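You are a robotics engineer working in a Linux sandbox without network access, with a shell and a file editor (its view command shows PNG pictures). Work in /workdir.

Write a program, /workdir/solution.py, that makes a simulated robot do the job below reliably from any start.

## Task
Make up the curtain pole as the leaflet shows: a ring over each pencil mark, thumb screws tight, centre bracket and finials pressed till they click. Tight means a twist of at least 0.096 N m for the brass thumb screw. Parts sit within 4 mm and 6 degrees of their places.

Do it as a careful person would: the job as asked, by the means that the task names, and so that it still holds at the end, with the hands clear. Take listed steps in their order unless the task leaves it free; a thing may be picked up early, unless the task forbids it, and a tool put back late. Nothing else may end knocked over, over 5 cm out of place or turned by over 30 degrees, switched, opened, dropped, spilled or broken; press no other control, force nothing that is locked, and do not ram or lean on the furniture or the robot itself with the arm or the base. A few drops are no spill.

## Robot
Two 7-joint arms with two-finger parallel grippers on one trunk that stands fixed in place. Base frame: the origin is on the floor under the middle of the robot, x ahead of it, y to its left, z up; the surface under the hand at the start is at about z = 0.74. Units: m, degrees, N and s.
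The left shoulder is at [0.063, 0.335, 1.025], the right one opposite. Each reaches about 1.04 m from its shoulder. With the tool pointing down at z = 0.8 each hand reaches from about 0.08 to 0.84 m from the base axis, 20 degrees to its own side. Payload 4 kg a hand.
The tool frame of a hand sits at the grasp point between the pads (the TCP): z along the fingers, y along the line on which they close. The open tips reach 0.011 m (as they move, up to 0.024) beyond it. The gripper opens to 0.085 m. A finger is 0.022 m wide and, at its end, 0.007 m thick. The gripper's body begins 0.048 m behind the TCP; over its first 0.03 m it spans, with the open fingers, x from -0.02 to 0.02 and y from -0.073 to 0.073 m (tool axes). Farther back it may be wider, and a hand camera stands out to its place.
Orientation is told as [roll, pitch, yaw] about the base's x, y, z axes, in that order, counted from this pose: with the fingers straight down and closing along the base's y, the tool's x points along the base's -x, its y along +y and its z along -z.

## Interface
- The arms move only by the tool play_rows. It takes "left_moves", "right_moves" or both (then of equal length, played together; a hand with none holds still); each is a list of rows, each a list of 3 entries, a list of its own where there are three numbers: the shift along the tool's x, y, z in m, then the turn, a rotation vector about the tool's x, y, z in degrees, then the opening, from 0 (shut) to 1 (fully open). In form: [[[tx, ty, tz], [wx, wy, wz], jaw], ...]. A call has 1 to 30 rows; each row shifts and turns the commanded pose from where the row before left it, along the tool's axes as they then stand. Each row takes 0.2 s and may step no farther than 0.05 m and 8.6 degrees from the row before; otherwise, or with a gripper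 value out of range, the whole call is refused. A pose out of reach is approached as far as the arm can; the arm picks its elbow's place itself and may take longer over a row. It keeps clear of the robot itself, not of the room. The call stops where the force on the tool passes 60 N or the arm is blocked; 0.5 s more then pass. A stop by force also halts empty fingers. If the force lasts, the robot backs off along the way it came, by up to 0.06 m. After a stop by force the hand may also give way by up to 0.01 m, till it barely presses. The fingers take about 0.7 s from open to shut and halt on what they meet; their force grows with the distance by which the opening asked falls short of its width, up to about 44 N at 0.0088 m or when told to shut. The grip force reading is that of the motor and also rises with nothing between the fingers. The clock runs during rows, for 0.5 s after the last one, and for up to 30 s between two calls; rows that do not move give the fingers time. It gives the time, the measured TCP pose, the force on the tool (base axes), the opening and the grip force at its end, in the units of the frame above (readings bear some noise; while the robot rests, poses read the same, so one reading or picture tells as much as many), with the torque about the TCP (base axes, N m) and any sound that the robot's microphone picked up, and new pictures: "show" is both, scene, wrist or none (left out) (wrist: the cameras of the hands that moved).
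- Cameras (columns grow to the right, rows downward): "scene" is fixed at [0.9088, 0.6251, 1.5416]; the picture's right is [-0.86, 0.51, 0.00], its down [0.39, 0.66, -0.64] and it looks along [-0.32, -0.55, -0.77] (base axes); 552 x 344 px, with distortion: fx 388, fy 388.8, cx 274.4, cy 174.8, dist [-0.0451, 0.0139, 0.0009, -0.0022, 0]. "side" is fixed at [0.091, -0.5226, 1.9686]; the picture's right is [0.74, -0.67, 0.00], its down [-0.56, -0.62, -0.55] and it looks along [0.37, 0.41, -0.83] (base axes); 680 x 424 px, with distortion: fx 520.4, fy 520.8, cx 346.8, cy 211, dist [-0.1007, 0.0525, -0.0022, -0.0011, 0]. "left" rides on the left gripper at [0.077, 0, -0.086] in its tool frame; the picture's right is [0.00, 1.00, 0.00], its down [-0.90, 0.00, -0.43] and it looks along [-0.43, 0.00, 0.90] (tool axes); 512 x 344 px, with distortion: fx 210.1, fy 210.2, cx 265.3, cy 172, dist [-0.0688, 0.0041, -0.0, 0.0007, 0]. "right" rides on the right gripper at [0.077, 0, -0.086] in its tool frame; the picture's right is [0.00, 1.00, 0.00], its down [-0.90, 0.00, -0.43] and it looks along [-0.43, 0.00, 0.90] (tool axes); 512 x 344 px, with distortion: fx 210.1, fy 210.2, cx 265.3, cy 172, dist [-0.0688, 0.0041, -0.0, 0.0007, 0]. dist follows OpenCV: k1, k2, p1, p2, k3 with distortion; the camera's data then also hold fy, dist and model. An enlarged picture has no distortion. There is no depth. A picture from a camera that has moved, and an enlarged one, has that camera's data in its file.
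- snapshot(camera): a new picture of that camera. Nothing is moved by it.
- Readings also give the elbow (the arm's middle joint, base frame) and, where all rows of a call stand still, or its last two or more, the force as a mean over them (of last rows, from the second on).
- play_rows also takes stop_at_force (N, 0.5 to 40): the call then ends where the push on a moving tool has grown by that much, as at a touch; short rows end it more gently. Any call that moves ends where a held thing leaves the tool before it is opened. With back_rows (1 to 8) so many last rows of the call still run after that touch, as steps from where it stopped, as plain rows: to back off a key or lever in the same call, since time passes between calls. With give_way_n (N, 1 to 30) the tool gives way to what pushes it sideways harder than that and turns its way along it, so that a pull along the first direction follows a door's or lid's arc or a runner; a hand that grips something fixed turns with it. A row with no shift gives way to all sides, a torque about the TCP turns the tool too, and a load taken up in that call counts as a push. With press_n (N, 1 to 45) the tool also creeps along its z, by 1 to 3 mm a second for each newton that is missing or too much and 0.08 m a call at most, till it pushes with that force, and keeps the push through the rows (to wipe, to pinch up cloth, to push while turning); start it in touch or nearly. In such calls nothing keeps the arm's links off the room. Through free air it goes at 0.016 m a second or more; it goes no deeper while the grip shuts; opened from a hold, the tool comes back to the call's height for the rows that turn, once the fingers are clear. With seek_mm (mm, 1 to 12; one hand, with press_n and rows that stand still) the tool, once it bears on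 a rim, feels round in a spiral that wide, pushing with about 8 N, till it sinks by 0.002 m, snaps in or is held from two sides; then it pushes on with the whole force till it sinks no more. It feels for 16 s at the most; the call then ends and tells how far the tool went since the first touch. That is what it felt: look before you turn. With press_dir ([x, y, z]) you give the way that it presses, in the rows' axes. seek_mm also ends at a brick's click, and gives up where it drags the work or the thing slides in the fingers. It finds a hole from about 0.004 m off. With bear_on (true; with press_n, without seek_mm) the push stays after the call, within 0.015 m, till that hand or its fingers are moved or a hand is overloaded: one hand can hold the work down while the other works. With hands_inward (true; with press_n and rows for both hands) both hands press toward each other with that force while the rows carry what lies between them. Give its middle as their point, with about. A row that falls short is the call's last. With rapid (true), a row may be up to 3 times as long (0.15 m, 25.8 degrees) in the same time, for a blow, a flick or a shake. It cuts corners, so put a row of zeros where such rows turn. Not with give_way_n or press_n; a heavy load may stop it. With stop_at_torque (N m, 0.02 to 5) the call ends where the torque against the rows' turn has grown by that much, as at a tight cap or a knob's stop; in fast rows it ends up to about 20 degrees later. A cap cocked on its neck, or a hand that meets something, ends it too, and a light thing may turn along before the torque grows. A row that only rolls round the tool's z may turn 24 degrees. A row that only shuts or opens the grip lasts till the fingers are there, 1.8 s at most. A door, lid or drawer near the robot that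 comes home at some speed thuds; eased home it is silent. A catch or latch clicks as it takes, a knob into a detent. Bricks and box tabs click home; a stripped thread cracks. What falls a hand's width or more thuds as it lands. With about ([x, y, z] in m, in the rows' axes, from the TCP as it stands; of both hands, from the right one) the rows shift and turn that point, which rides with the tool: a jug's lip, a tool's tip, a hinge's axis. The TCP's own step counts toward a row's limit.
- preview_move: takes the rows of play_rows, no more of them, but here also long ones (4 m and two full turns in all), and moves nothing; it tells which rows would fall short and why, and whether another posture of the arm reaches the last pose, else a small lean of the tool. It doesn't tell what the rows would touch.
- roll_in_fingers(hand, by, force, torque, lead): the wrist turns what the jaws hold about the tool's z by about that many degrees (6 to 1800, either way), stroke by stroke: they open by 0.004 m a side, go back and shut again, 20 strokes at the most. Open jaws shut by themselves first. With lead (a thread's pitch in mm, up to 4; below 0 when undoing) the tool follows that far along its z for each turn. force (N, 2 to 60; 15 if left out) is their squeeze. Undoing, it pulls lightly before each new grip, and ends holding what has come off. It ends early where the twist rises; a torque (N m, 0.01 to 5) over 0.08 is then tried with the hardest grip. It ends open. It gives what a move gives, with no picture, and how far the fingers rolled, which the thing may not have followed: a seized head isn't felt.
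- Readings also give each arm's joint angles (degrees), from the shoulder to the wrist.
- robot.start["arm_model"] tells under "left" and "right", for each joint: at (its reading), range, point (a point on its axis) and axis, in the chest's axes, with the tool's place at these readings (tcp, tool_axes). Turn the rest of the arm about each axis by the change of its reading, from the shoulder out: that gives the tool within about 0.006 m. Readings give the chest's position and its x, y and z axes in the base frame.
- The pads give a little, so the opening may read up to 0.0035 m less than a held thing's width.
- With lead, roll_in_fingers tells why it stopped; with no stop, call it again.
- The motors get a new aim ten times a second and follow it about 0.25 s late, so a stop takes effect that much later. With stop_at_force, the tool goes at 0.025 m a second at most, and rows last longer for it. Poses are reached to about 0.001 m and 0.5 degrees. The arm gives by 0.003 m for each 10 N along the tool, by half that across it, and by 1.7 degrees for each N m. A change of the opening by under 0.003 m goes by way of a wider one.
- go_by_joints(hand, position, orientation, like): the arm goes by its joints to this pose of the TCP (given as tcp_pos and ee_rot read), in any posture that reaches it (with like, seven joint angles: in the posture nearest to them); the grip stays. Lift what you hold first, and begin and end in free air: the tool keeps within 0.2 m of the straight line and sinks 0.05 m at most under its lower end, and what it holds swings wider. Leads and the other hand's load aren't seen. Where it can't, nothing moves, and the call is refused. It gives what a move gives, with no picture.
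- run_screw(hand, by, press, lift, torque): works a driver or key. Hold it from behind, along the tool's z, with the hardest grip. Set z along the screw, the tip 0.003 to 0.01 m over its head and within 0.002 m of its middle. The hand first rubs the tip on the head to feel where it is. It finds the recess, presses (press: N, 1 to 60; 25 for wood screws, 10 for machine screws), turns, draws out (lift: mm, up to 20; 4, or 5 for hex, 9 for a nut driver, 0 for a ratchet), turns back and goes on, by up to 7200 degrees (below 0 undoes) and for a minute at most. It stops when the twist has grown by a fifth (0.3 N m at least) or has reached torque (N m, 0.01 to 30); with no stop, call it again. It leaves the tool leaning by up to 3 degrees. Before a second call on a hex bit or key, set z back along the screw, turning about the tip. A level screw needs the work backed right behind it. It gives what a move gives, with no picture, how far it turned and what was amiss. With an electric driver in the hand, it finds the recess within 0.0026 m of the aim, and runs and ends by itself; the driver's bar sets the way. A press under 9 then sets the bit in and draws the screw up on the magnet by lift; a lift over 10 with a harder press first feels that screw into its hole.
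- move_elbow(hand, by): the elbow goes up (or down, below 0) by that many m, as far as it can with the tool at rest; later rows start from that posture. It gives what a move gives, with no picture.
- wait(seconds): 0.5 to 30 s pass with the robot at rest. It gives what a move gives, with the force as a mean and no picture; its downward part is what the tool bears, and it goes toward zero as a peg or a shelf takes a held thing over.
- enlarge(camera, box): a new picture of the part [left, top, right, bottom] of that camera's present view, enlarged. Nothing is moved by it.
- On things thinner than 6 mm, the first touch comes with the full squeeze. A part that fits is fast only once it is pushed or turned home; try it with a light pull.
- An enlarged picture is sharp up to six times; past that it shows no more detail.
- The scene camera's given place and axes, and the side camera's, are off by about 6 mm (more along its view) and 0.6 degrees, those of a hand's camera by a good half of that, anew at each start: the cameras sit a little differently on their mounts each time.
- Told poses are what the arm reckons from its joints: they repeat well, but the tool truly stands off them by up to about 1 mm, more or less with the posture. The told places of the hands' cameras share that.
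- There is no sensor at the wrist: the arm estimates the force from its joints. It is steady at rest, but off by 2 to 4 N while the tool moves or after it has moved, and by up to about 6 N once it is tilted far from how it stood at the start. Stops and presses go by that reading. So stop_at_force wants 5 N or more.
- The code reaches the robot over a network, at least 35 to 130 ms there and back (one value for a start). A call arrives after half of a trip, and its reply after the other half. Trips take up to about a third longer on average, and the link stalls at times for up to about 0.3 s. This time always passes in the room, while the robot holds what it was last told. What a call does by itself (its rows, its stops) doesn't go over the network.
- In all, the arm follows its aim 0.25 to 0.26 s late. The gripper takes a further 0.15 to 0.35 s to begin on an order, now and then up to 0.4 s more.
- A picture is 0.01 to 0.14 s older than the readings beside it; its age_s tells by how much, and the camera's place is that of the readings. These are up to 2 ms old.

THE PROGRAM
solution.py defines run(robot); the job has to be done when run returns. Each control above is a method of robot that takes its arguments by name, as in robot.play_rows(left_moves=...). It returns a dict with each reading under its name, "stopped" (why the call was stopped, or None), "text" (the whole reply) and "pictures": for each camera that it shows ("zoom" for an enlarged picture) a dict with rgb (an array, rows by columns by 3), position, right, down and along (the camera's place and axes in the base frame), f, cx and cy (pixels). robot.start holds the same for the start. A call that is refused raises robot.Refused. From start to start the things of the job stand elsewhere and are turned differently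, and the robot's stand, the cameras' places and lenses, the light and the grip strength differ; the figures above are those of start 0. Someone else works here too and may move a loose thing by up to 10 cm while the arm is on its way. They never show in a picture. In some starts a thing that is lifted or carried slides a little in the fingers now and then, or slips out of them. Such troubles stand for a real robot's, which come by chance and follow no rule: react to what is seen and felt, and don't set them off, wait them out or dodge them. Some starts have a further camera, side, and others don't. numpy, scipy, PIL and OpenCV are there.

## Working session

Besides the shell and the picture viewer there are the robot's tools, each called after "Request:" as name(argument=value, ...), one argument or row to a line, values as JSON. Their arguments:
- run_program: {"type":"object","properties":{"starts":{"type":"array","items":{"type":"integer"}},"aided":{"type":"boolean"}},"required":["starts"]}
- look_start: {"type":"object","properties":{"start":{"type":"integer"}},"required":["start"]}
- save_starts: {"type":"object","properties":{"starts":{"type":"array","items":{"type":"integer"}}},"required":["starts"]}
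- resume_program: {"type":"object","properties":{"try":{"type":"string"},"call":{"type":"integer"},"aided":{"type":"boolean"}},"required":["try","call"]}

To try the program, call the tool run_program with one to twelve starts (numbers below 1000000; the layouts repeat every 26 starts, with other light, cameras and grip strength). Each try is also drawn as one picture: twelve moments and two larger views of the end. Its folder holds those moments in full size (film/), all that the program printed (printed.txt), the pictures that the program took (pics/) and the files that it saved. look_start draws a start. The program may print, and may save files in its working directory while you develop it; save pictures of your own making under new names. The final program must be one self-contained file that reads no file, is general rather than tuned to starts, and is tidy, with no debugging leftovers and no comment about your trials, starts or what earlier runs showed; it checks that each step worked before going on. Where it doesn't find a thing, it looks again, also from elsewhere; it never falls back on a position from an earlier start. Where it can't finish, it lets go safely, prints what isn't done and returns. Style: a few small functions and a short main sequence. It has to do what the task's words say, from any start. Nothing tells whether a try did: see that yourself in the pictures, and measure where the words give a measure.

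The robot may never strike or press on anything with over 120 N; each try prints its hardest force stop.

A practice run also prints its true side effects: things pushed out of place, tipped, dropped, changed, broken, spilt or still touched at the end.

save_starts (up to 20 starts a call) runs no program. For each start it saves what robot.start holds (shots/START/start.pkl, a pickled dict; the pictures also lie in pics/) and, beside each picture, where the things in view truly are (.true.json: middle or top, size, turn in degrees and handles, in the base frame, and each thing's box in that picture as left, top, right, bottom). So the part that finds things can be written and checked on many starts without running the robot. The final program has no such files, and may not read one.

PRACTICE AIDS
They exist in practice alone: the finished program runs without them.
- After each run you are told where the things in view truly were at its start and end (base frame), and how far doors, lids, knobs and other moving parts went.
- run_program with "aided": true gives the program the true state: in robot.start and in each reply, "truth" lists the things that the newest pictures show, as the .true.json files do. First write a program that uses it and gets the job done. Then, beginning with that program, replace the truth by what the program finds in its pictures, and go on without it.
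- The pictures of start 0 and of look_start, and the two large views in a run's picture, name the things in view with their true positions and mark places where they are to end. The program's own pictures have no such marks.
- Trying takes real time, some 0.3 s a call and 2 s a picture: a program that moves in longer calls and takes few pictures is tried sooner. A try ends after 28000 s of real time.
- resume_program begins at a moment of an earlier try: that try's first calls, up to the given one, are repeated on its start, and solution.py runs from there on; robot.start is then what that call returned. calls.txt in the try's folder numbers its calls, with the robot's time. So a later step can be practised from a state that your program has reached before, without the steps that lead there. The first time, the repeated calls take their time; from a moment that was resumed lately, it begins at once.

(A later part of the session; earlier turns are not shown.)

```bash
cd /workdir/dev; cat f_arm.py g_find.py
```

```text
# ---------------------------------------------------------------- the room and the arms

CAMERA_AS_TOLD = shift(0.0766, 0, -0.0859) @ turn(Y, -25.5) @ turn(Z, 90)
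FULL_GAP = 0.085


class Trouble(Exception):
    """A step did not work out."""


def expect(condition, complaint):
    if not condition:
        raise Trouble(complaint)


def moved_balls(T, balls):
    """Balls carried by each of the poses T."""
    T = np.reshape(T, (-1, 4, 4))
    centres = np.einsum("nij,mj->nmi", T[:, :3, :3], balls[:, :3]) + T[:, None, :3, 3]
    return np.c_[centres.reshape(-1, 3), np.tile(balls[:, 3], len(T))]


def link_balls(side, joints):
    elbow, wrist, _ = forward(side, np.atleast_2d(joints))
    points = [SHOULDERS[side] + s * (elbow - SHOULDERS[side]) for s in np.linspace(0.4, 1, 5)]
    points = np.vstack(points + [elbow + s * (wrist - elbow) for s in np.linspace(0.2, 1, 5)])
    return np.c_[points, np.full(len(points), 0.058)]


def crowding(gaps):
    """A cost for passing this close to things; infinite where something would be touched."""
    return np.inf if gaps.min() < 0.0008 else np.sum((np.clip(0.01 - gaps, 0, None) / 0.005) ** 2)


class Cell:
    """The robot and all that is known of the table."""

    def __init__(self, robot):
        self.robot, self.reply = robot, dict(robot.start)
        self.arms = {side: Arm(self, side) for side in OUTWARD}
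        self.things, self.batten = [], None
        self.front, self.right, self.left = 0.45, -0.48, 0.48
        self.table, self.clicked = None, False

    def call(self, control, **arguments):
        reply = getattr(self.robot, control)(**arguments)
        self.reply.update(reply)
        self.clicked |= any(sound in reply.get("heard", "") for sound in ("snap", "click"))
        return reply

    def loose(self, kind):
        return [t for t in self.things if t.kind is kind and t.carrier is None]

    def seated(self, kind=None):
        return [t for t in self.things if t.carrier is self.batten and kind in (None, t.kind)]

    def on_table(self, x, y):
        return cv2.pointPolygonTest(self.table, (float(x), float(y)), False) >= 0

    def keep_out(self):
        """The table, the space past its ends, and the space behind the work, where the leaflet stands."""
        boxes = [(shift(self.front + 0.5, 0, TABLE - 0.1), (1, 3, 0.2)),
                 (shift(0.5, self.left + 0.58, 1), (3, 1, 3)), (shift(0.5, self.right - 0.65, 1), (3, 1, 3))]
        if self.batten is None:
            return boxes + [(shift(1, 0, TABLE), (1.1, 3, 0.24)), (shift(1.35, 0, 1), (1, 3, 1))]
        places = apply(inv(self.batten.pose), [t.pose[:3, 3] for t in self.things if t.carrier is None])
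        rear = places[np.abs(places[:, 1]) < 0.38, 0].max() + 0.07
        return boxes + [(self.batten.pose @ shift(rear) @ turn(Y, 15) @ shift(0.15, 0, 0.18), (0.3, 0.7, 0.4))]

    def obstacles(self, ignore=(), more=()):
        things = [t for t in self.things if t not in ignore and not isinstance(t.carrier, Arm)]
        return boxes_of(things, self.keep_out() + list(more))


def gaps_to(obstacles, balls):
    """The least distance from the balls to each box."""
    frames, halves = obstacles
    gaps = np.full(len(frames), 1.0)
    low, high = balls[:, :3].min(0), balls[:, :3].max(0)
    middle = np.abs(frames[:, :3, :3] @ ((low + high) / 2) + frames[:, :3, 3]) - halves
    near = (middle < np.abs(frames[:, :3, :3]) @ ((high - low) / 2) + 0.08).all(1)
    out = np.abs(balls[:, :3] @ np.swapaxes(frames[near, :3, :3], 1, 2) + frames[near, None, :3, 3]) - halves[near, None]
    distance = np.linalg.norm(np.maximum(out, 0), axis=2) + np.minimum(out.max(2), 0) - balls[:, 3]
    gaps[near] = distance.min(1)
    return gaps


def along_path(poses, step=0.015):
    path = [poses[0]]
    for A, B in zip(poses, poses[1:]):
        distance, degrees = apart(A, B)
        count = int(max(distance / step, degrees / 10)) + 1
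        path += [between(A, B, (k + 1) / count) for k in range(count)]


def over(T):
    """A pose above T and above all that stands on the table."""
    return shift(-0.02, 0, max(0.01, 0.99 - T[2, 3])) @ T


class Arm:
    def __init__(self, cell, side):
        self.cell, self.side, self.out = cell, side, OUTWARD[side]
        self.camera = CAMERA_AS_TOLD
        self.aim, self.opening, self.grip = self.pose, FULL_GAP, None

    def read(self, name):
        return np.array(self.cell.reply[f"{self.side}_{name}"])

    @property
    def pose(self):
        return pose(self.read("tcp_pos"), Rotation.from_euler("xyz", self.read("ee_rot"), degrees=True).as_matrix() @ TOOL_DOWN)

    @property
    def gap(self):
        return float(self.read("finger_gap"))

    @property
    def other(self):
        return self.cell.arms["right" if self.side == "left" else "left"]

    @property
    def load(self):
        return next((t for t in self.cell.things if t.carrier is self), None)

    @property
    def rest(self):
        return shift(0.6, 0.38 * self.out, 1.04) @ leaning(0, 22)

    def balls(self):
        balls = hand_balls(self.gap)
        return np.vstack([balls, moved_balls(self.load.local, self.load.kind.balls)]) if self.load else balls

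    # planning

    def strains(self, poses):
        """Postures for the first pose, and how hard it is to go on from each through the other poses."""
        joints, strain = map(np.array, zip(*[postures(self.side, T) for T in poses]))
        wrist_roll = np.abs(np.diff(joints[..., 4], axis=0)).max(0, initial=0)
        return joints[0], strain.max(0) + np.minimum(wrist_roll / 90, 1.5) ** 2

    def cost(self, poses, openings, obstacles):
        """How hard it is for the hand to pass through these poses in straight lines, with an opening for each leg."""
        joints, strain = self.strains(poses)
        for k in np.argsort(strain):
            if np.isfinite(strain[k]) and gaps_to(obstacles, link_balls(self.side, joints[k])).min() > 0.005:
                balls = [moved_balls(along_path(poses[n:n + 2]), hand_balls(gap)) for n, gap in enumerate(openings)]
                return strain[k] + crowding(gaps_to(obstacles, np.vstack(balls)))
        return np.inf

    def body(self, joints, balls):
        return np.vstack([link_balls(self.side, joints), moved_balls(forward(self.side, joints)[2], balls)])

    def swings_clear(self, start, end, obstacles):
        """Whether, on the straight way between two sets of joint angles, the tool keeps near its line, and the arm
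        stays 2 cm from everything, or at least as far as it is at the ends."""
        way = np.linspace(start, end, int(np.abs(end - start).max() / 3) + 3)
        track = forward(self.side, way)[2][:, :3, 3]
        if (np.linalg.norm(track - np.linspace(track[0], track[-1], len(way)), axis=1).max() > 0.16
                or track[:, 2].min() < track[[0, -1], 2].min() - 0.04):
            return False
        other = self.other
        others = other.body(other.read("joint angles"), other.balls()[::3])

        def gaps(joints):
            balls = self.body(joints, self.balls())
            big = balls[balls[:, 3] > 0.0075]
            to_other = np.linalg.norm(big[:, None, :3] - others[:, :3], axis=2) - big[:, None, 3] - others[:, 3]
            return np.append(gaps_to(obstacles, balls), to_other.min())

        return (gaps(way) > np.minimum(0.02, np.minimum(gaps(start), gaps(end)) - 0.002)).all()

    def route(self, poses):
        """Stops, each a pose and its joint angles, on a clear way to the first of these poses."""
        obstacles = self.cell.obstacles()
        now, goal = self.read("joint angles"), poses[0]
        joints, strain = self.strains(poses)
        ends = [joints[k] for k in np.argsort(strain + np.abs(joints - now).max(1) / 100)
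                if np.isfinite(strain[k]) and gaps_to(obstacles, link_balls(self.side, joints[k])).min() > 0.005][:5]
        over_here, over_goal = over(self.pose), over(goal)
        halfway = between(over_here, over_goal, 0.5)
        for stops in ([], [over_goal], [over_here], [halfway], [over_here, over_goal], [over_here, halfway, over_goal],
                      [self.rest, over_goal], [over_here, self.rest, halfway, over_goal]):
            for end in ends:
                legs = [(goal, end)]
                for T in stops[::-1]:
                    choices, hardship = postures(self.side, T)
                    hardship = hardship + np.abs(choices - (now if T is over_here else legs[0][1])).max(1) / 30
                    legs.insert(0, (T, choices[hardship.argmin()] if np.isfinite(hardship.min()) else None))
                    if legs[0][1] is None:
                        break
                chain = [now] + [q for _, q in legs]
                if legs[0][1] is not None and all(self.swings_clear(a, b, obstacles) for a, b in zip(chain, chain[1:])):
                    return legs
        return None

    # moving

    def swing(self, T, joints):
        """Go by the joints; False if the robot will not."""
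        orientation = Rotation.from_matrix(T[:3, :3] @ TOOL_DOWN).as_euler("xyz", degrees=True)
        try:
            stopped = self.cell.call("go_by_joints", hand=self.side, position=T[:3, 3].tolist(),
                                     orientation=orientation.tolist(), like=joints.tolist())["stopped"]
        except self.cell.robot.Refused:
            return False
        self.aim = self.pose if stopped else T
        if stopped:
            raise Trouble(stopped)
        return True

    def travel(self, *poses):
        """Go through free air to the first pose, in a posture that suits the others too."""
        for _ in range(4):
            legs = self.route(poses)
            if legs and all(self.swing(*leg) for leg in legs):
                return
            self.move(over(self.pose), between(over(self.pose), over(poses[0]), 0.5))
            self.aim = self.pose
        raise Trouble(f"the {self.side} arm has no clear way")

    def park(self):
        if apart(self.pose, self.rest)[0] > 0.02:
            self.travel(self.rest)

    def rows(self, poses, speed, spin):
        rows = []
        for A, B in zip([self.aim] + list(poses), poses):
            distance, degrees = apart(A, B)
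            count = int(max(distance / speed, degrees / spin) / 0.2) + 1
            for k in range(count):
                step = inv(between(A, B, k / count)) @ between(A, B, (k + 1) / count)
                rows.append([step[:3, 3].tolist(), rotvec(step).tolist(), self.opening / FULL_GAP])
        return rows

    def play(self, rows, **options):
        return self.cell.call("play_rows", **{f"{self.side}_moves": rows}, **options)["stopped"]

    def move(self, *poses, speed=0.12, spin=40, **options):
        """Straight lines through these poses; gives the reason if the move was stopped."""
        rows = self.rows(poses, speed, spin)
        for first in range(0, len(rows), 30):
            stopped = self.play(rows[first:first + 30], **options)
            if stopped:
                self.aim = self.pose
                return stopped
        self.aim = poses[-1]
        return None

    def go(self, *poses, **options):
        """A move through free air."""
        stopped = self.move(*poses, **options)
        distance, degrees = apart(self.pose, self.aim)
        if distance > 0.0018 or degrees > 0.9:
            self.aim = self.pose
        if stopped or distance > 0.015:
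            raise Trouble(stopped or f"the {self.side} hand fell short")

    def settle(self, T):
        """Go to T and trim the aim until the measured pose agrees."""
        if apart(self.pose, T)[0] > 0.002:
            self.go(T, speed=0.06)
        for _ in range(4):
            distance, degrees = apart(self.pose, T)
            if distance < 0.00055 and degrees < 0.5:
                break
            self.move(between(self.aim, self.aim @ inv(self.pose) @ T, 0.6))

    def open_to(self, opening):
        self.opening = float(np.clip(opening, 0, FULL_GAP))
        self.play([[[0, 0, 0], [0, 0, 0], self.opening / FULL_GAP]])

    def press(self, direction, newtons, rows=5, **options):
        """Creep along a direction (base axes) until the push is this hard."""
        still = [[[0, 0, 0], [0, 0, 0], self.opening / FULL_GAP]] * rows
        stopped = self.play(still, press_n=newtons, press_dir=(self.pose[:3, :3].T @ direction).tolist(), **options)
        self.aim = self.pose
        return stopped

    # looking

    def picture(self, frame):
        reply = self.cell.call("enlarge", camera=self.side, box=[int(v) for v in frame])
        return Picture(reply["pictures"]["zoom"], self)

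    def look(self, points, margin=0.01):
        """An enlarged picture that takes in these points (base frame)."""
        lens = self.cell.robot.start["pictures"][self.side]
        size = np.array(lens["rgb"].shape[1::-1])
        seen = apply(inv(self.pose @ self.camera), np.atleast_2d(points))
        seen[:, 2] = np.maximum(seen[:, 2], 0.03)
        ray = np.clip(np.vstack([(seen[:, :2] + m) / seen[:, 2:] for m in (-margin, margin)]), -1.5, 1.5)
        uv = (lens["cx"], lens["cy"]) + lens["f"] * ray * (1 + lens["dist"][0] * np.sum(ray ** 2, 1, keepdims=True))
        uv = np.clip(uv, 0, size)
        span = size * max(1 / 6, (np.ptp(uv, axis=0) / size).max())
        corner = np.clip((uv.min(0) + uv.max(0) - span) / 2, 0, size - span)
        return self.picture(np.r_[corner, corner + span])


def viewpoint(target, heading, lean, distance):
    """The tool pose that puts the target in the middle of the hand camera's picture."""
    camera = pose(R=(leaning(heading, lean) @ CAMERA_AS_TOLD)[:3, :3])
    return pose(target) @ camera @ shift(z=-distance) @ inv(CAMERA_AS_TOLD)


# ---------------------------------------------------------------- finding things

ON_TABLE = (8, 8, 0.3, 0.1, 0.1, 8)
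IN_HAND = (1.5, 0.5, 1.5, 0.7, 1.5, 0.7)


def upright_at(T):
    return pose(T[:3, 3])


def refit(pictures, thing, spread, reach, frame=None):
    """Where the pictures agree with a thing's model, its pose is brought up to date."""
    T, agreement, count = fit(pictures, thing, spread, reach, frame)
    if agreement > 0.5 and count > 20:
        thing.pose = T
    return agreement > 0.5 and count > 20


def see(arm, thing, spread, reach, frame=None, points=None):
    points = apply(thing.pose, thing.kind.corners if points is None else points)
    return refit([arm.look(points, 0.003 + reach)], thing, spread, reach, frame)


def see_standing(arm, thing, reach):
    spread = (5, 5, 1, 2, 2, 5) if thing.kind is RING else ON_TABLE
    return see(arm, thing, spread, reach, upright_at(thing.pose @ pose(thing.kind.middle)))


def see_load(arm):
    near = box((0, 30, 0), (16, 60, 16)) if arm.load.kind is POLE else None
    return see(arm, arm.load, IN_HAND, 0.004, arm.pose @ shift(z=0.012), near)


def see_batten(arm, y, reach=0.004):
    """Look at the batten around this place along it."""
    frame = arm.cell.batten.pose @ shift(y=y)
    return see(arm, arm.cell.batten, (750 * reach, 750 * reach, 0.3, 0.03, 0.03, 150 * reach), reach, frame,
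               box((0, 1000 * np.clip(y, -0.17, 0.17), 22), (75, 160, 0)))


def batten_pictures(arm):
    """Close pictures of the batten from several sides."""
    cell, pictures = arm.cell, []
    middle = cell.batten.pose @ shift(0, 0.06 * arm.out, PLATE_TOP)
    for heading, lean, distance in ((0, 30, 0.22), (-50, 50, 0.24), (0, 65, 0.26), (45, 50, 0.24)):
        try:
            arm.travel(viewpoint(middle[:3, 3], yaw_of(middle) + heading * arm.out, lean, distance))
        except Trouble:
            continue
        pictures.append(arm.look(apply(middle, box((0, 0, 0), (60, 230, 0)))))
    return pictures
```

```bash
cd /workdir/dev; cat h_hold.py i_steps.py
```

```text
# ---------------------------------------------------------------- planning how to take and bring parts

class Grip:
    """A tool pose in a part's frame: the tips reach `beyond` the point, which lies `aside` of the pads' middle."""

    def __init__(self, point, heading, lean, width, beyond, aside=0.0):
        self.pose = pose(point) @ leaning(heading, lean) @ shift(-aside, 0, beyond - tip_reach(width))
        self.width, self.wide, self.eased = width, min(width + 0.014, FULL_GAP), width + 0.008

    def coming(self, T):
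        """Tool poses and openings for taking the part from T and lifting it."""
        tool = T @ self.pose
        return [tool @ shift(z=-0.07), tool, shift(z=0.06) @ tool], [self.wide, self.width]

    def bringing(self, path, S):
        """Tool poses and openings for taking the part, turned by S, along a path from above, and leaving it there."""
        tools = [T @ S @ self.pose for T in path]
        return [shift(z=0.04) @ tools[0]] + tools + [tools[-1] @ shift(z=-0.06)], [self.width] * len(path) + [self.eased]


def turns(axis, step):
    return [turn(axis, a) for a in range(0, 360, step)]


# Grips in order of preference; the later ones also suit a part that lies on its side or stands on its head.
CENTRE.grips = ([Grip((0, 0, 0.068), 0, lean, 0.072, 0.016) for lean in (32, 42, 20, 52, 62, 5)]
                + [Grip((0, 0, 0.068), 0, lean, 0.072, 0.005) for lean in (60, 122)])
POLE.grips = [Grip((0, 0.09, 0), -90, lean, 0.016, beyond)
              for lean, beyond in ((30, 0.008), (15, 0.008), (0, 0.008), (15, 0.003), (0, 0.0055))]
SCREW.grips = ([Grip((0, 0, 0.0115), 0, lean, 0.02, 0.0, -0.011) for lean in (45, 55, 35)]
               + [Grip((0, 0, 0.0115), 0, 0, 0.02, 0.0), Grip((0, 0, 0.0145), 0, 55, 0.02, 0.002),
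                  Grip((0, 0, 0.0105), 0, 120, 0.02, 0.002)])
RING.grips = ([Grip((0, 0, 0), 0, lean, 0.005, -0.0145) for lean in (55, 65)]
              + [Grip((0, 0, 0), 0, lean, 0.005, beyond, aside) for lean, beyond, aside in
                 ((42, -0.0125, 0.012), (30, -0.0085, 0.02), (18, -0.006, 0.023))])
END.grips = ([Grip((0, 0, 0.031), 0, lean, 0.014, 0.010) for lean in (62, 70, 55)]
             + [Grip((0, 0, 0.06), 0, lean, 0.014, 0.012) for lean in (5, 25, 40)]
             + [Grip((0, 0, 0.031), heading, 62, 0.014, 0.005) for heading in (0, 90)])
FINIAL.grips = ([Grip((0, 0, 0.0335), 0, lean, 0.0325, 0.013) for lean in (-35, -45, 68, 55, -25, 30, 5)]
                + [Grip((0, 0, 0.0335), 0, lean, 0.0325, 0.007) for lean in (-50, 55)])
CENTRE.turns = END.turns = RING.turns = turns(Z, 180)
SCREW.turns = FINIAL.turns = turns(Z, 15)
POLE.turns = turns(Y, 10)

Way = collections.namedtuple("Way", "cost arm grip path there here thing", defaults=(None,) * 6)
NO_WAY = Way(np.inf)


def cheapest(ways):
    return min(ways, key=lambda way: way.cost, default=NO_WAY)


def easiest(arm, moves, obstacles):
    """The least cost among these moves (each its tool poses and openings), and which move has it."""
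    rough = np.array([strain_at(arm.side, tools[-2]) if tools[0][2, 2] < -0.15 else np.inf for tools, _ in moves])
    best = (np.inf, 0)
    for k in np.argsort(rough):
        if rough[k] >= best[0]:
            break
        best = min(best, (arm.cost(*moves[k], obstacles), k))
    return best


def ways_to_bring(thing, path, arms):
    """The grips with which one of the arms can take the thing along the path."""
    kind, obstacles, ways = thing.kind, arms[0].cell.obstacles([thing]), []
    for arm, (rank, grip) in itertools.product(arms, enumerate(kind.grips)):
        cost, k = easiest(arm, [grip.bringing(path, S) for S in kind.turns], obstacles)
        if np.isfinite(cost):
            ways.append(Way(cost + 0.4 * rank, arm, grip, path, kind.turns[k]))
    return sorted(ways, key=lambda way: way.cost)


def way_from(thing, T, ways):
    """The cheapest of these ways whose grip also suits taking the thing from T."""
    best = NO_WAY
    for way in ways:
        if way.cost < best.cost:
            moves = [way.grip.coming(T @ S) for S in thing.kind.turns]
            cost, k = easiest(way.arm, moves, way.arm.cell.obstacles([thing]))
            best = cheapest([best, way._replace(cost=way.cost + cost, here=thing.kind.turns[k], thing=thing)])
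    return best


def free_spots(cell, others):
    """A few points on the table, between the two arms, with the most room around them."""
    grid = [(x, y) for x in np.arange(0.54, 0.8, 0.02) for y in np.arange(-0.36, 0.37, 0.02) if cell.on_table(x, y)]
    room = [gaps_to(others, np.array([[x, y, TABLE + 0.01, 0]])).min() for x, y in grid]
    merit = [min(r, 0.075) - 0.08 * abs(y) - 0.1 * abs(x - 0.64) for r, (x, y) in zip(room, grid)]
    spots = []
    for k in np.argsort(merit)[::-1]:
        if room[k] > 0.03 and all(np.hypot(*np.subtract(grid[k], spot)) > 0.09 for spot in spots):
            spots.append(grid[k])
    return spots[:5]


def resting_places(cell, thing):
    """For each way in which the thing can rest, the poses in which it may be set down for a new grip."""
    kind, others = thing.kind, boxes_of([t for t in cell.things if t is not thing])
    if kind is RING:
        slots = [T for rack in cell.loose(RACK) for T in slots_of(rack)]
        return [[T for T in slots if all(apart(T, ring.pose)[0] > 0.015 for ring in cell.loose(RING))]]
    spots = free_spots(cell, others)
    places = [[standing(x, y, TABLE, yaw) @ rest @ shift(*-kind.middle) for x, y in spots for yaw in yaws(kind, rest, 30)]
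              for rest in kind.rests]
    return [[T for T in poses if gaps_to(others, moved_balls(T, kind.balls)).min() > 0.01
             and all(cell.on_table(x, y) for x, y, _ in apply(T, kind.corners))] for poses in places]


def way_by_relay(thing, ways, places, relays):
    """The first leg of a way on which the thing is set down and taken anew, up to so many times."""
    arms, best, onward = list(ways[0].arm.cell.arms.values()), NO_WAY, []
    for poses in places:
        seconds = sorted([(way_from(thing, T, ways).cost, k) for k, T in enumerate(poses)])
        for rank, (cost, k) in enumerate(seconds[:12]):
            if cost + 3 < best.cost:
                firsts = [w._replace(cost=w.cost + cost) for w in ways_to_bring(thing, [poses[k]], arms)]
                best = cheapest([best, way_from(thing, thing.pose, firsts)])
                onward += [firsts] * (rank < 2 and len(firsts) > 0)
    if best is NO_WAY and relays > 1:
        for firsts in onward:
            best = way_by_relay(thing, firsts, places, relays - 1)
            if best is not NO_WAY:
                break
    return best


def plan(cell, kind, path, arms):
    """How to begin bringing a loose part of this kind along the path: straight there, or first to a resting place."""
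    things = cell.loose(kind)
    ways = ways_to_bring(things[0], path, arms) if things else []
    best = cheapest(way_from(thing, thing.pose, ways) for thing in things)
    if best.cost > 40 and ways:
        relays = (way_by_relay(thing, ways, resting_places(cell, thing), 3) for thing in things)
        relay = next((way for way in relays if way is not NO_WAY), NO_WAY)
        best = cheapest([best, relay._replace(cost=relay.cost + 20)])
    if np.isinf(best.cost):
        raise Trouble(f"no {kind.name} that can be brought to its place")
    return best


# ---------------------------------------------------------------- taking, carrying and leaving parts

def check_grip(arm):
    if not arm.grip.width - 0.0045 < arm.gap < arm.grip.width + 0.003:
        raise Trouble(f"the {arm.side} hand does not hold the part")


def close_on(arm, thing, grip, hold):
    """Come to a thing from 7 cm off, steering by the camera, and shut the fingers with the tool at `hold` on it."""
    arm.open_to(max(grip.wide, 0.05))
    expect(see_standing(arm, thing, 0.012), f"the {thing.kind.name} is not where it was")
    arm.open_to(grip.wide)
    arm.go(thing.pose @ hold @ shift(z=-0.05), thing.pose @ hold)
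    expect(see_standing(arm, thing, 0.004), f"the {thing.kind.name} is not between the fingers")
    arm.settle(thing.pose @ hold)
    arm.open_to(0)
    arm.grip = grip
    check_grip(arm)
    see_standing(arm, thing, 0.002)


def take(way):
    arm, thing = way.arm, way.thing
    arm.other.park()
    arm.travel(*way.grip.coming(thing.pose @ way.here)[0])
    close_on(arm, thing, way.grip, way.here @ way.grip.pose)
    thing.pose = thing.pose @ way.here @ inv(way.there)
    thing.ride(arm)
    arm.go(shift(z=0.06) @ arm.aim, speed=0.08)
    check_grip(arm)


def check_load(arm):
    check_grip(arm)
    expect(see_load(arm), f"the {arm.load.kind.name} has shifted in the fingers")


def let_go(arm, carrier, local):
    thing = arm.load
    arm.open_to(arm.grip.eased)
    thing.carrier, thing.local = carrier, local
    arm.go(arm.pose @ shift(z=-0.06))


def set_down(arm, T):
    check_load(arm)
    arm.go(shift(z=0.008) @ T @ inv(arm.load.local))
    arm.move(shift(z=-0.001) @ T @ inv(arm.load.local), speed=0.015, stop_at_force=6)
    let_go(arm, None, T)


def fetch(cell, kind, path, arms=None):
    """Bring a loose part of this kind to above the start of its path on the batten; gives the arm that holds it."""
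    for _ in range(5):
        places = [cell.batten.pose @ T for T in path]
        way = plan(cell, kind, places, arms or list(cell.arms.values()))
        take(way)
        way.arm.travel(*way.grip.bringing(way.path, way.there)[0])
        if way.path is places:
            return way.arm
        set_down(way.arm, way.path[0])
    raise Trouble(f"no good grip on the {kind.name}")


def tool_for(arm, local):
    """The tool pose that puts the load at this pose on the batten."""
    return arm.cell.batten.pose @ local @ inv(arm.load.local)


def on_batten(cell, thing):
    return inv(cell.batten.pose) @ thing.pose


def line_up(arm, local):
    """Look at the load and the batten, from above and from nearby, and hold the load exactly at this pose."""
    for move in (arm.go, arm.settle):
        check_load(arm)
        expect(see_batten(arm, local[1, 3]) or move == arm.settle, "the batten is not where it was")
        move(tool_for(arm, local))


# ---------------------------------------------------------------- places on the batten (end is 1 or -1, along its y)

POLE_START, POLE_END, SLEEVE_MIDDLE, SHOE_STOP = 0.002, 0.204, 0.02, 0.1945
DROOP = 2.3          # degrees by which a half pole hangs in the centre bracket until its end bracket carries it
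THREAD = 6 * 360     # degrees from a thumb screw's first touch to its seat
FLUTES = 24
HANGING = POLE_RADIUS + RING_WIRE - RING_RADIUS


def facing(end):
    return turn(Z, 90 - 90 * end)


def sleeve(end):
    """The frame about which a half pole tilts; y points to the pole's tip."""
    return facing(end) @ shift(0, SLEEVE_MIDDLE, POLE_AXIS)


def pole_place(end, droop=0.0):
    return sleeve(end) @ turn(X, -droop) @ shift(y=POLE_START - SLEEVE_MIDDLE)


def screw_place(end):
    return shift(0, SLEEVE_MIDDLE * end, POLE_AXIS + POLE_RADIUS)


def bracket_place(end):
    return shift(0, SHOE_STOP * end, PLATE_TOP)


def finial_place(end):
    return facing(end) @ shift(0, POLE_END, POLE_AXIS) @ turn(X, -90)


def on_pole(pole, y):
    """The point of a seated pole's axis at this place along the batten."""
    start, along = pole.local[:3, 3], pole.local[:3, 1]
    return start + along * (y - start[1]) / along[1]


def arm_at(cell, end):
    return cell.arms["left" if end > 0 else "right"]


def seated_at(cell, kind, end):
    return next((t for t in cell.seated(kind) if apply(t.local, kind.middle)[1] * end > 0), None)


def see_pole(arms, end, droop_spread):
    cell = arms[0].cell
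    pole = seated_at(cell, POLE, end)
    pictures = [arm.look(apply(pole.pose, box((0, 130, 0), (16, 180, 16)))) for arm in arms]
    return refit(pictures, pole, (0.4, 2, 0.4, droop_spread, 0, 1), 0.004, cell.batten.pose @ sleeve(end))


def check_place(arm, thing, local, spread=(1.5, 3, 1.5, 1, 1, 1)):
    """Look at a part that has been left on the batten; it must be within 3 mm and 4 degrees of this place."""
    see_batten(arm, apply(local, thing.kind.middle)[1])
    seen = see(arm, thing, spread, 0.004, thing.pose @ pose(thing.kind.middle))
    distance, degrees = apart(thing.local @ pose(thing.kind.middle), local @ pose(thing.kind.middle))
    expect(seen and distance < 0.003 and degrees < 4, f"the {thing.kind.name} is not in its place")


def slide_in(arm, start, home, direction):
    """Slide the load from one pose on the batten to another, a little past it, and see that it got there."""
    for _ in range(3):
        line_up(arm, start)
        arm.move(tool_for(arm, pose(0.003 * direction) @ home), speed=0.025, stop_at_force=8)
        see_batten(arm, home[1, 3], reach=0.012)
        see_load(arm)
        if (home[:3, 3] - on_batten(arm.cell, arm.load)[:3, 3]) @ direction < 0.003:
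            return
        arm.go(tool_for(arm, start), speed=0.04)
    raise Trouble(f"the {arm.load.kind.name} does not go in")


def press_till_click(arm, direction, forces):
    """Press along a direction (batten axes), harder each time, until a click has been heard."""
    cell = arm.cell
    direction = cell.batten.pose[:3, :3] @ direction
    for newtons in forces:
        if not cell.clicked:
            arm.press(direction, newtons, rows=8)
    arm.press(direction, 1, rows=8)
    return cell.clicked


def push_with_tips(arm, point, direction):
    """Push on a point of the work (batten frame) with shut fingers until it clicks."""
    cell = arm.cell
    toward = cell.batten.pose @ pose(point, Rotation.align_vectors(direction, -Z)[0].as_matrix())
    tips = [toward @ Grip((0, 0, 0), heading, lean, 0, 0, -0.009 * (lean > 0)).pose
            for lean in (0, 20, 35, 50) for heading in range(0, 360, 30)]
    back = cell.batten.pose[:3, :3] @ -direction
    moves = [([pose(0.03 * back) @ T, pose(0.008 * back) @ T, pose(0.007 * back) @ T], [0, 0]) for T in tips]
    cost, k = easiest(arm, moves, cell.obstacles())
    expect(np.isfinite(cost), "no room to press")
    arm.open_to(0)
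    arm.travel(*moves[k][0])
    arm.go(moves[k][0][-1])
    press_till_click(arm, direction, (15, 28, 40))
    arm.go(moves[k][0][0])


# ---------------------------------------------------------------- the leaflet's steps

def fit_centre_bracket(cell):
    home = shift(z=PLATE_TOP)
    if not cell.seated(CENTRE):
        start = shift(z=0.022) @ home
        arm = fetch(cell, CENTRE, [start, home])
        cell.clicked = False
        slide_in(arm, start, shift(z=0.003) @ home, -Z)
        press_till_click(arm, -Z, (12, 20))
        let_go(arm, cell.batten, home)
        check_place(arm, cell.seated(CENTRE)[0], home)
    if not cell.clicked:
        push_with_tips(arm_at(cell, cell.batten.pose[1, 3]), (0, 0, BLOCK_TOP), -Z)
    expect(cell.clicked, "the centre bracket has not clicked")
    cell.seated(CENTRE)[0].local = home


def fit_pole(cell, end):
    home = pole_place(end)
    start = home @ shift(y=0.042)
    arm = fetch(cell, POLE, [start, home])
    slide_in(arm, start, home, -end * Y)
    let_go(arm, cell.batten, pole_place(end, DROOP))
    see_batten(arm, 0.1 * end)
    expect(see_pole([arm], end, 0.3), "the half pole is not in its place")


def start_screw(cell, end):
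    """Stand a thumb screw in its hole and give it the first part of a turn."""
    resting = shift(z=0.006) @ screw_place(end)
    start = shift(z=0.009) @ resting
    arm = fetch(cell, SCREW, [start, resting, resting @ turn(Z, -20), resting @ turn(Z, -40)])
    for _ in range(3):
        line_up(arm, start)
        arm.move(tool_for(arm, shift(z=-0.005) @ resting), speed=0.01, stop_at_force=5)
        height = on_batten(cell, arm.load)[2, 3] - resting[2, 3]
        log('    screw rests at', height * 1000)
        if height < 0.0014:
            break
        arm.go(tool_for(arm, start))
    arm.move(*[tool_for(arm, shift(z=height - 0.002) @ resting @ turn(Z, -a)) for a in range(0, 41, 8)])
    let_go(arm, cell.batten, resting)
    return THREAD - 40


def flute_phase(picture, screw):
    """Where the flutes of a screw's knob stand, as an angle in which a whole turn is one flute."""
    a = np.linspace(0, 2 * np.pi, 240, endpoint=False)
    rim = np.stack([np.c_[r * np.cos(a), r * np.sin(a), np.full(len(a), 0.0217)] for r in (0.0085, 0.009, 0.0095)])
    uv = picture.pixels(apply(picture.view @ screw.pose, rim))
    level = np.log(picture.colours(uv).sum(2) + 10)
    level -= ndimage.uniform_filter1d(level, len(a) // FLUTES, mode="wrap")
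    return np.degrees(np.angle(np.sum(level * ~picture.under(picture.blind, uv) * np.exp(1j * FLUTES * a))))


def swings(cell, end, heading, grip, degrees):
    """Tool poses that turn a seated screw clockwise, about this heading of the hand."""
    steps = np.linspace(degrees / 2, -degrees / 2, int(degrees / 8.4) + 2)
    return [cell.batten.pose @ screw_place(end) @ turn(Z, heading + a) @ grip.pose for a in steps]


def stroke(arm, tools):
    """Grip the knob, turn it through these tool poses, let go and swing back."""
    arm.opening = 0.0
    arm.play([[[0, 0, 0], [0, 0, 0], 0.0]])
    arm.move(*tools[1:], spin=45)
    arm.opening = 0.028
    arm.play([[[0, 0, 0], [0, 0, 0], arm.opening / FULL_GAP]] + arm.rows(tools[-2::-1], 0.1, 45))
    arm.aim = tools[0]


def see_knob(arm, screw):
    """Follow the batten, which shifts a little under the strokes, by the knob between the fingers."""
    picture = arm.look(apply(screw.pose, (0, 0, 0.018)), 0.02)
    local = screw.local
    expect(refit([picture], screw, (5, 5, 0.1, 0.1, 0.1, 0), 0.007), "the thumb screw is not in its hole")
    drift, phase = screw.pose @ inv(local) @ inv(arm.cell.batten.pose), flute_phase(picture, screw)
    arm.cell.batten.pose, screw.local = drift @ arm.cell.batten.pose, local
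    return phase


def tighten_screw(cell, end, left):
    """Turn a started screw with long strokes while so many degrees are left, then with short ones until the pads,
    at their hardest grip, slip on the knob: that takes about twice the twist that counts as tight."""
    screw = seated_at(cell, SCREW, end)
    choices = [(arm, heading, grip) for arm in cell.arms.values() for heading in range(-60, 61, 15) for grip in SCREW.grips[:3]]
    moves = [swings(cell, end, heading, grip, 80)[::2] for _, heading, grip in choices]
    obstacles = cell.obstacles([screw])
    costs = [c[0].cost([m[0] @ shift(z=-0.06)] + m, [0.028] * len(m), obstacles) for c, m in zip(choices, moves)]
    expect(np.isfinite(min(costs)), "no room to turn the thumb screw")
    arm, heading, grip = choices[np.argmin(costs)]
    tools = moves[np.argmin(costs)]
    arm.other.park()
    arm.travel(tools[0] @ shift(z=-0.06), *tools)
    arm.open_to(0.034)
    see_batten(arm, 0)
    see_knob(arm, screw)
    arm.go(swings(cell, end, heading, grip, 80)[0])
    for count in range(int(left - 100) // 80):
        if count % 4 == 0:
            see_knob(arm, screw)
            arm.settle(swings(cell, end, heading, grip, 80)[0])
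        stroke(arm, swings(cell, end, heading, grip, 80))
        left -= 80
        screw.local = shift(z=left / THREAD * 0.006) @ screw_place(end)
    screw.local, slips, step = screw_place(end), 0, 1.5 * 360 / FLUTES
    arm.go(*swings(cell, end, heading + 25, grip, 30), swings(cell, end, heading, grip, step)[0])
    phase = see_knob(arm, screw)
    for _ in range(30):
        arm.settle(swings(cell, end, heading, grip, step)[0])
        stroke(arm, swings(cell, end, heading, grip, step))
        before, phase = phase, see_knob(arm, screw)
        slips = slips + 1 if abs((phase - before + 180) % 360 - 180) < 70 else 0
        log('    flute', round((phase - before) % 360), slips); tr(cell, 'screw')
        if slips == 2:
            break
    arm.go(arm.aim @ shift(z=-0.06))
    expect(slips == 2, "the thumb screw does not get tight")


def fit_screw(cell, end):
    tighten_screw(cell, end, 0 if seated_at(cell, SCREW, end) else start_screw(cell, end))


def hang_ring(cell, end, mark):
    pole = seated_at(cell, POLE, end)

    def around(y, drop=0.0):
        return pose(on_pole(pole, y * end) + drop * Z)

    arm = fetch(cell, RING, [around(0.24), around(mark), around(mark, HANGING + 0.0006)])
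    ring = arm.load
    check_load(arm)
    expect(see_batten(arm, 0.17 * end), "the batten is not where it was")
    arm.go(tool_for(arm, around(0.24)), tool_for(arm, around(mark)), speed=0.08)
    see_batten(arm, mark * end)
    see_pole([arm], end, 0.2)
    arm.settle(tool_for(arm, around(mark, HANGING + 0.002)))
    arm.move(tool_for(arm, around(mark, HANGING - 0.001)), speed=0.02)
    let_go(arm, cell.batten, around(mark, HANGING))
    check_place(arm, ring, around(mark, HANGING), (2, 3, 1, 3, 0, 5))


def hand_boxes(T, gap):
    """The room that a hand takes, roughly."""
    return [(T @ shift(x, 0, z), size) for x, z, size in (
        (0, 0.005, (0.03, gap + 0.03, 0.045)), (0, -0.05, (0.042, 0.6 * gap + 0.085, 0.07)),
        (0, -0.2, (0.088, 0.088, 0.24)), (0.07, -0.135, (0.07, 0.09, 0.125)))]


def level_pole(arm, end, beside):
    """Take the drooping pole between two rings and hold it level, clear of the other hand's pose `beside`."""
    cell, pole = arm.cell, seated_at(arm.cell, POLE, end)
    point = np.array([0, (MARKS[0] + MARKS[1]) / 2 - POLE_START, 0])
    obstacles = cell.obstacles([pole], hand_boxes(beside, 0.014))
    holds = [pose(point) @ turn(Y, -roll * end) @ Grip((0, 0, 0), -90, -skew, 0.016, 0.008).pose
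             for skew in (15, 0, 30) for roll in (70, 55, 40)]
    moves = [([pole.pose @ hold @ shift(z=-0.06), pole.pose @ hold], [0.03]) for hold in holds]
    cost, k = easiest(arm, moves, obstacles)
    expect(np.isfinite(cost), "no room to lift the half pole")
    arm.open_to(0.03)
    arm.travel(*moves[k][0])
    expect(see_pole([arm, arm.other], end, 0.5), "the half pole is not in its place")
    arm.go(pole.pose @ holds[k])
    arm.open_to(0)
    in_hand = inv(arm.pose) @ pole.pose
    pole.pose = arm.pose @ shift(y=-apply(in_hand, point)[1]) @ in_hand
    for _ in range(3):
        pivot, in_hand = cell.batten.pose @ sleeve(end), inv(arm.pose) @ pole.pose
        lift = pose(R=Rotation.align_vectors(Y, (inv(pivot) @ pole.pose)[:3, 1])[0].as_matrix())
        arm.settle(pivot @ lift @ inv(pivot) @ arm.pose)
        pole.pose = arm.pose @ in_hand
        see_pole([arm, arm.other], end, 1)
        if np.linalg.norm(on_pole(pole, POLE_END * end) - (0, POLE_END * end, POLE_AXIS)) < 0.001:
            break


def fit_end_bracket(cell, end):
    home = bracket_place(end)
    outside = shift(y=0.04 * end) @ home
    start = shift(z=0.004) @ outside
    arm = fetch(cell, END, [shift(y=0.016 * end) @ start, start, outside, home], [arm_at(cell, end)])
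    bracket = arm.load
    check_load(arm)
    expect(see_batten(arm, 0.17 * end), "the batten is not where it was")
    level_pole(arm.other, end, tool_for(arm, home))
    arm.go(tool_for(arm, shift(y=0.016 * end) @ start))
    for tries_left in (2, 1, 0):
        line_up(arm, start)
        arm.move(tool_for(arm, shift(z=-0.004) @ outside), speed=0.008, stop_at_force=6)
        sunk = on_batten(cell, bracket)[2, 3] - PLATE_TOP - 0.0005
        arm.move(tool_for(arm, shift(0, -0.003 * end, sunk) @ home), speed=0.02, stop_at_force=10)
        see_batten(arm, 0.17 * end, reach=0.012)
        if on_batten(cell, bracket)[1, 3] * end < SHOE_STOP + 0.003:
            break
        arm.go(tool_for(arm, outside), tool_for(arm, start), speed=0.04)
        expect(tries_left, "the end bracket does not go into its shoe")
    arm.other.open_to(0.03)
    arm.other.go(arm.other.pose @ shift(z=-0.06))
    seated_at(cell, POLE, end).local = pole_place(end, 0.3)
    let_go(arm, cell.batten, home)
    check_place(arm, bracket, home)


def brace(arm, end):
    """Hold the work by an end bracket's post, against a push from the other end."""
    bracket = seated_at(arm.cell, END, end)
    choices = [(grip, S) for grip in END.grips[:3] for S in END.turns]
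    moves = [(grip.coming(bracket.pose @ S)[0][:2], [grip.wide]) for grip, S in choices]
    cost, k = easiest(arm, moves, arm.cell.obstacles([bracket]))
    expect(np.isfinite(cost), "no room to hold the work")
    grip, S = choices[k]
    arm.travel(*moves[k][0])
    arm.open_to(0.05)
    expect(see_batten(arm, 0.17 * end, reach=0.012), "the batten is not where it was")
    arm.open_to(grip.wide)
    arm.go(bracket.pose @ S @ grip.pose @ shift(z=-0.05), bracket.pose @ S @ grip.pose)
    arm.open_to(0)


def fit_finial(cell, end):
    home, arm = finial_place(end), arm_at(cell, end)
    start = home @ shift(z=0.022)
    fetch(cell, FINIAL, [start, home], [arm])
    finial = arm.load
    brace(arm.other, -end)
    cell.clicked = False
    save_state(cell, f'braced{end}')
    line_up(arm, start); where(cell, finial)
    scene(cell, f'f0{end}', finial.pose[:3, 3], 0.1)
    arm.move(tool_for(arm, home), speed=0.015, stop_at_force=8); where(cell, finial); tr(cell, 'finial', 'pole')
    for n in (10, 15, 20, 25):
        if not cell.clicked:
            arm.press(-end * cell.batten.pose[:3, 1], n, rows=8); where(cell, finial); tr(cell, 'finial', 'pole')
    arm.press(-end * cell.batten.pose[:3, 1], 1, rows=8)
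    let_go(arm, cell.batten, home)
    scene(cell, f'f1{end}', finial.pose[:3, 3], 0.1)
    if not cell.clicked:
        push_with_tips(arm, apply(home, (0, 0, 0.05)), -end * Y)
    arm.other.open_to(0.028)
    arm.other.go(arm.other.pose @ shift(z=-0.06))
    check_place(arm, finial, home)
```

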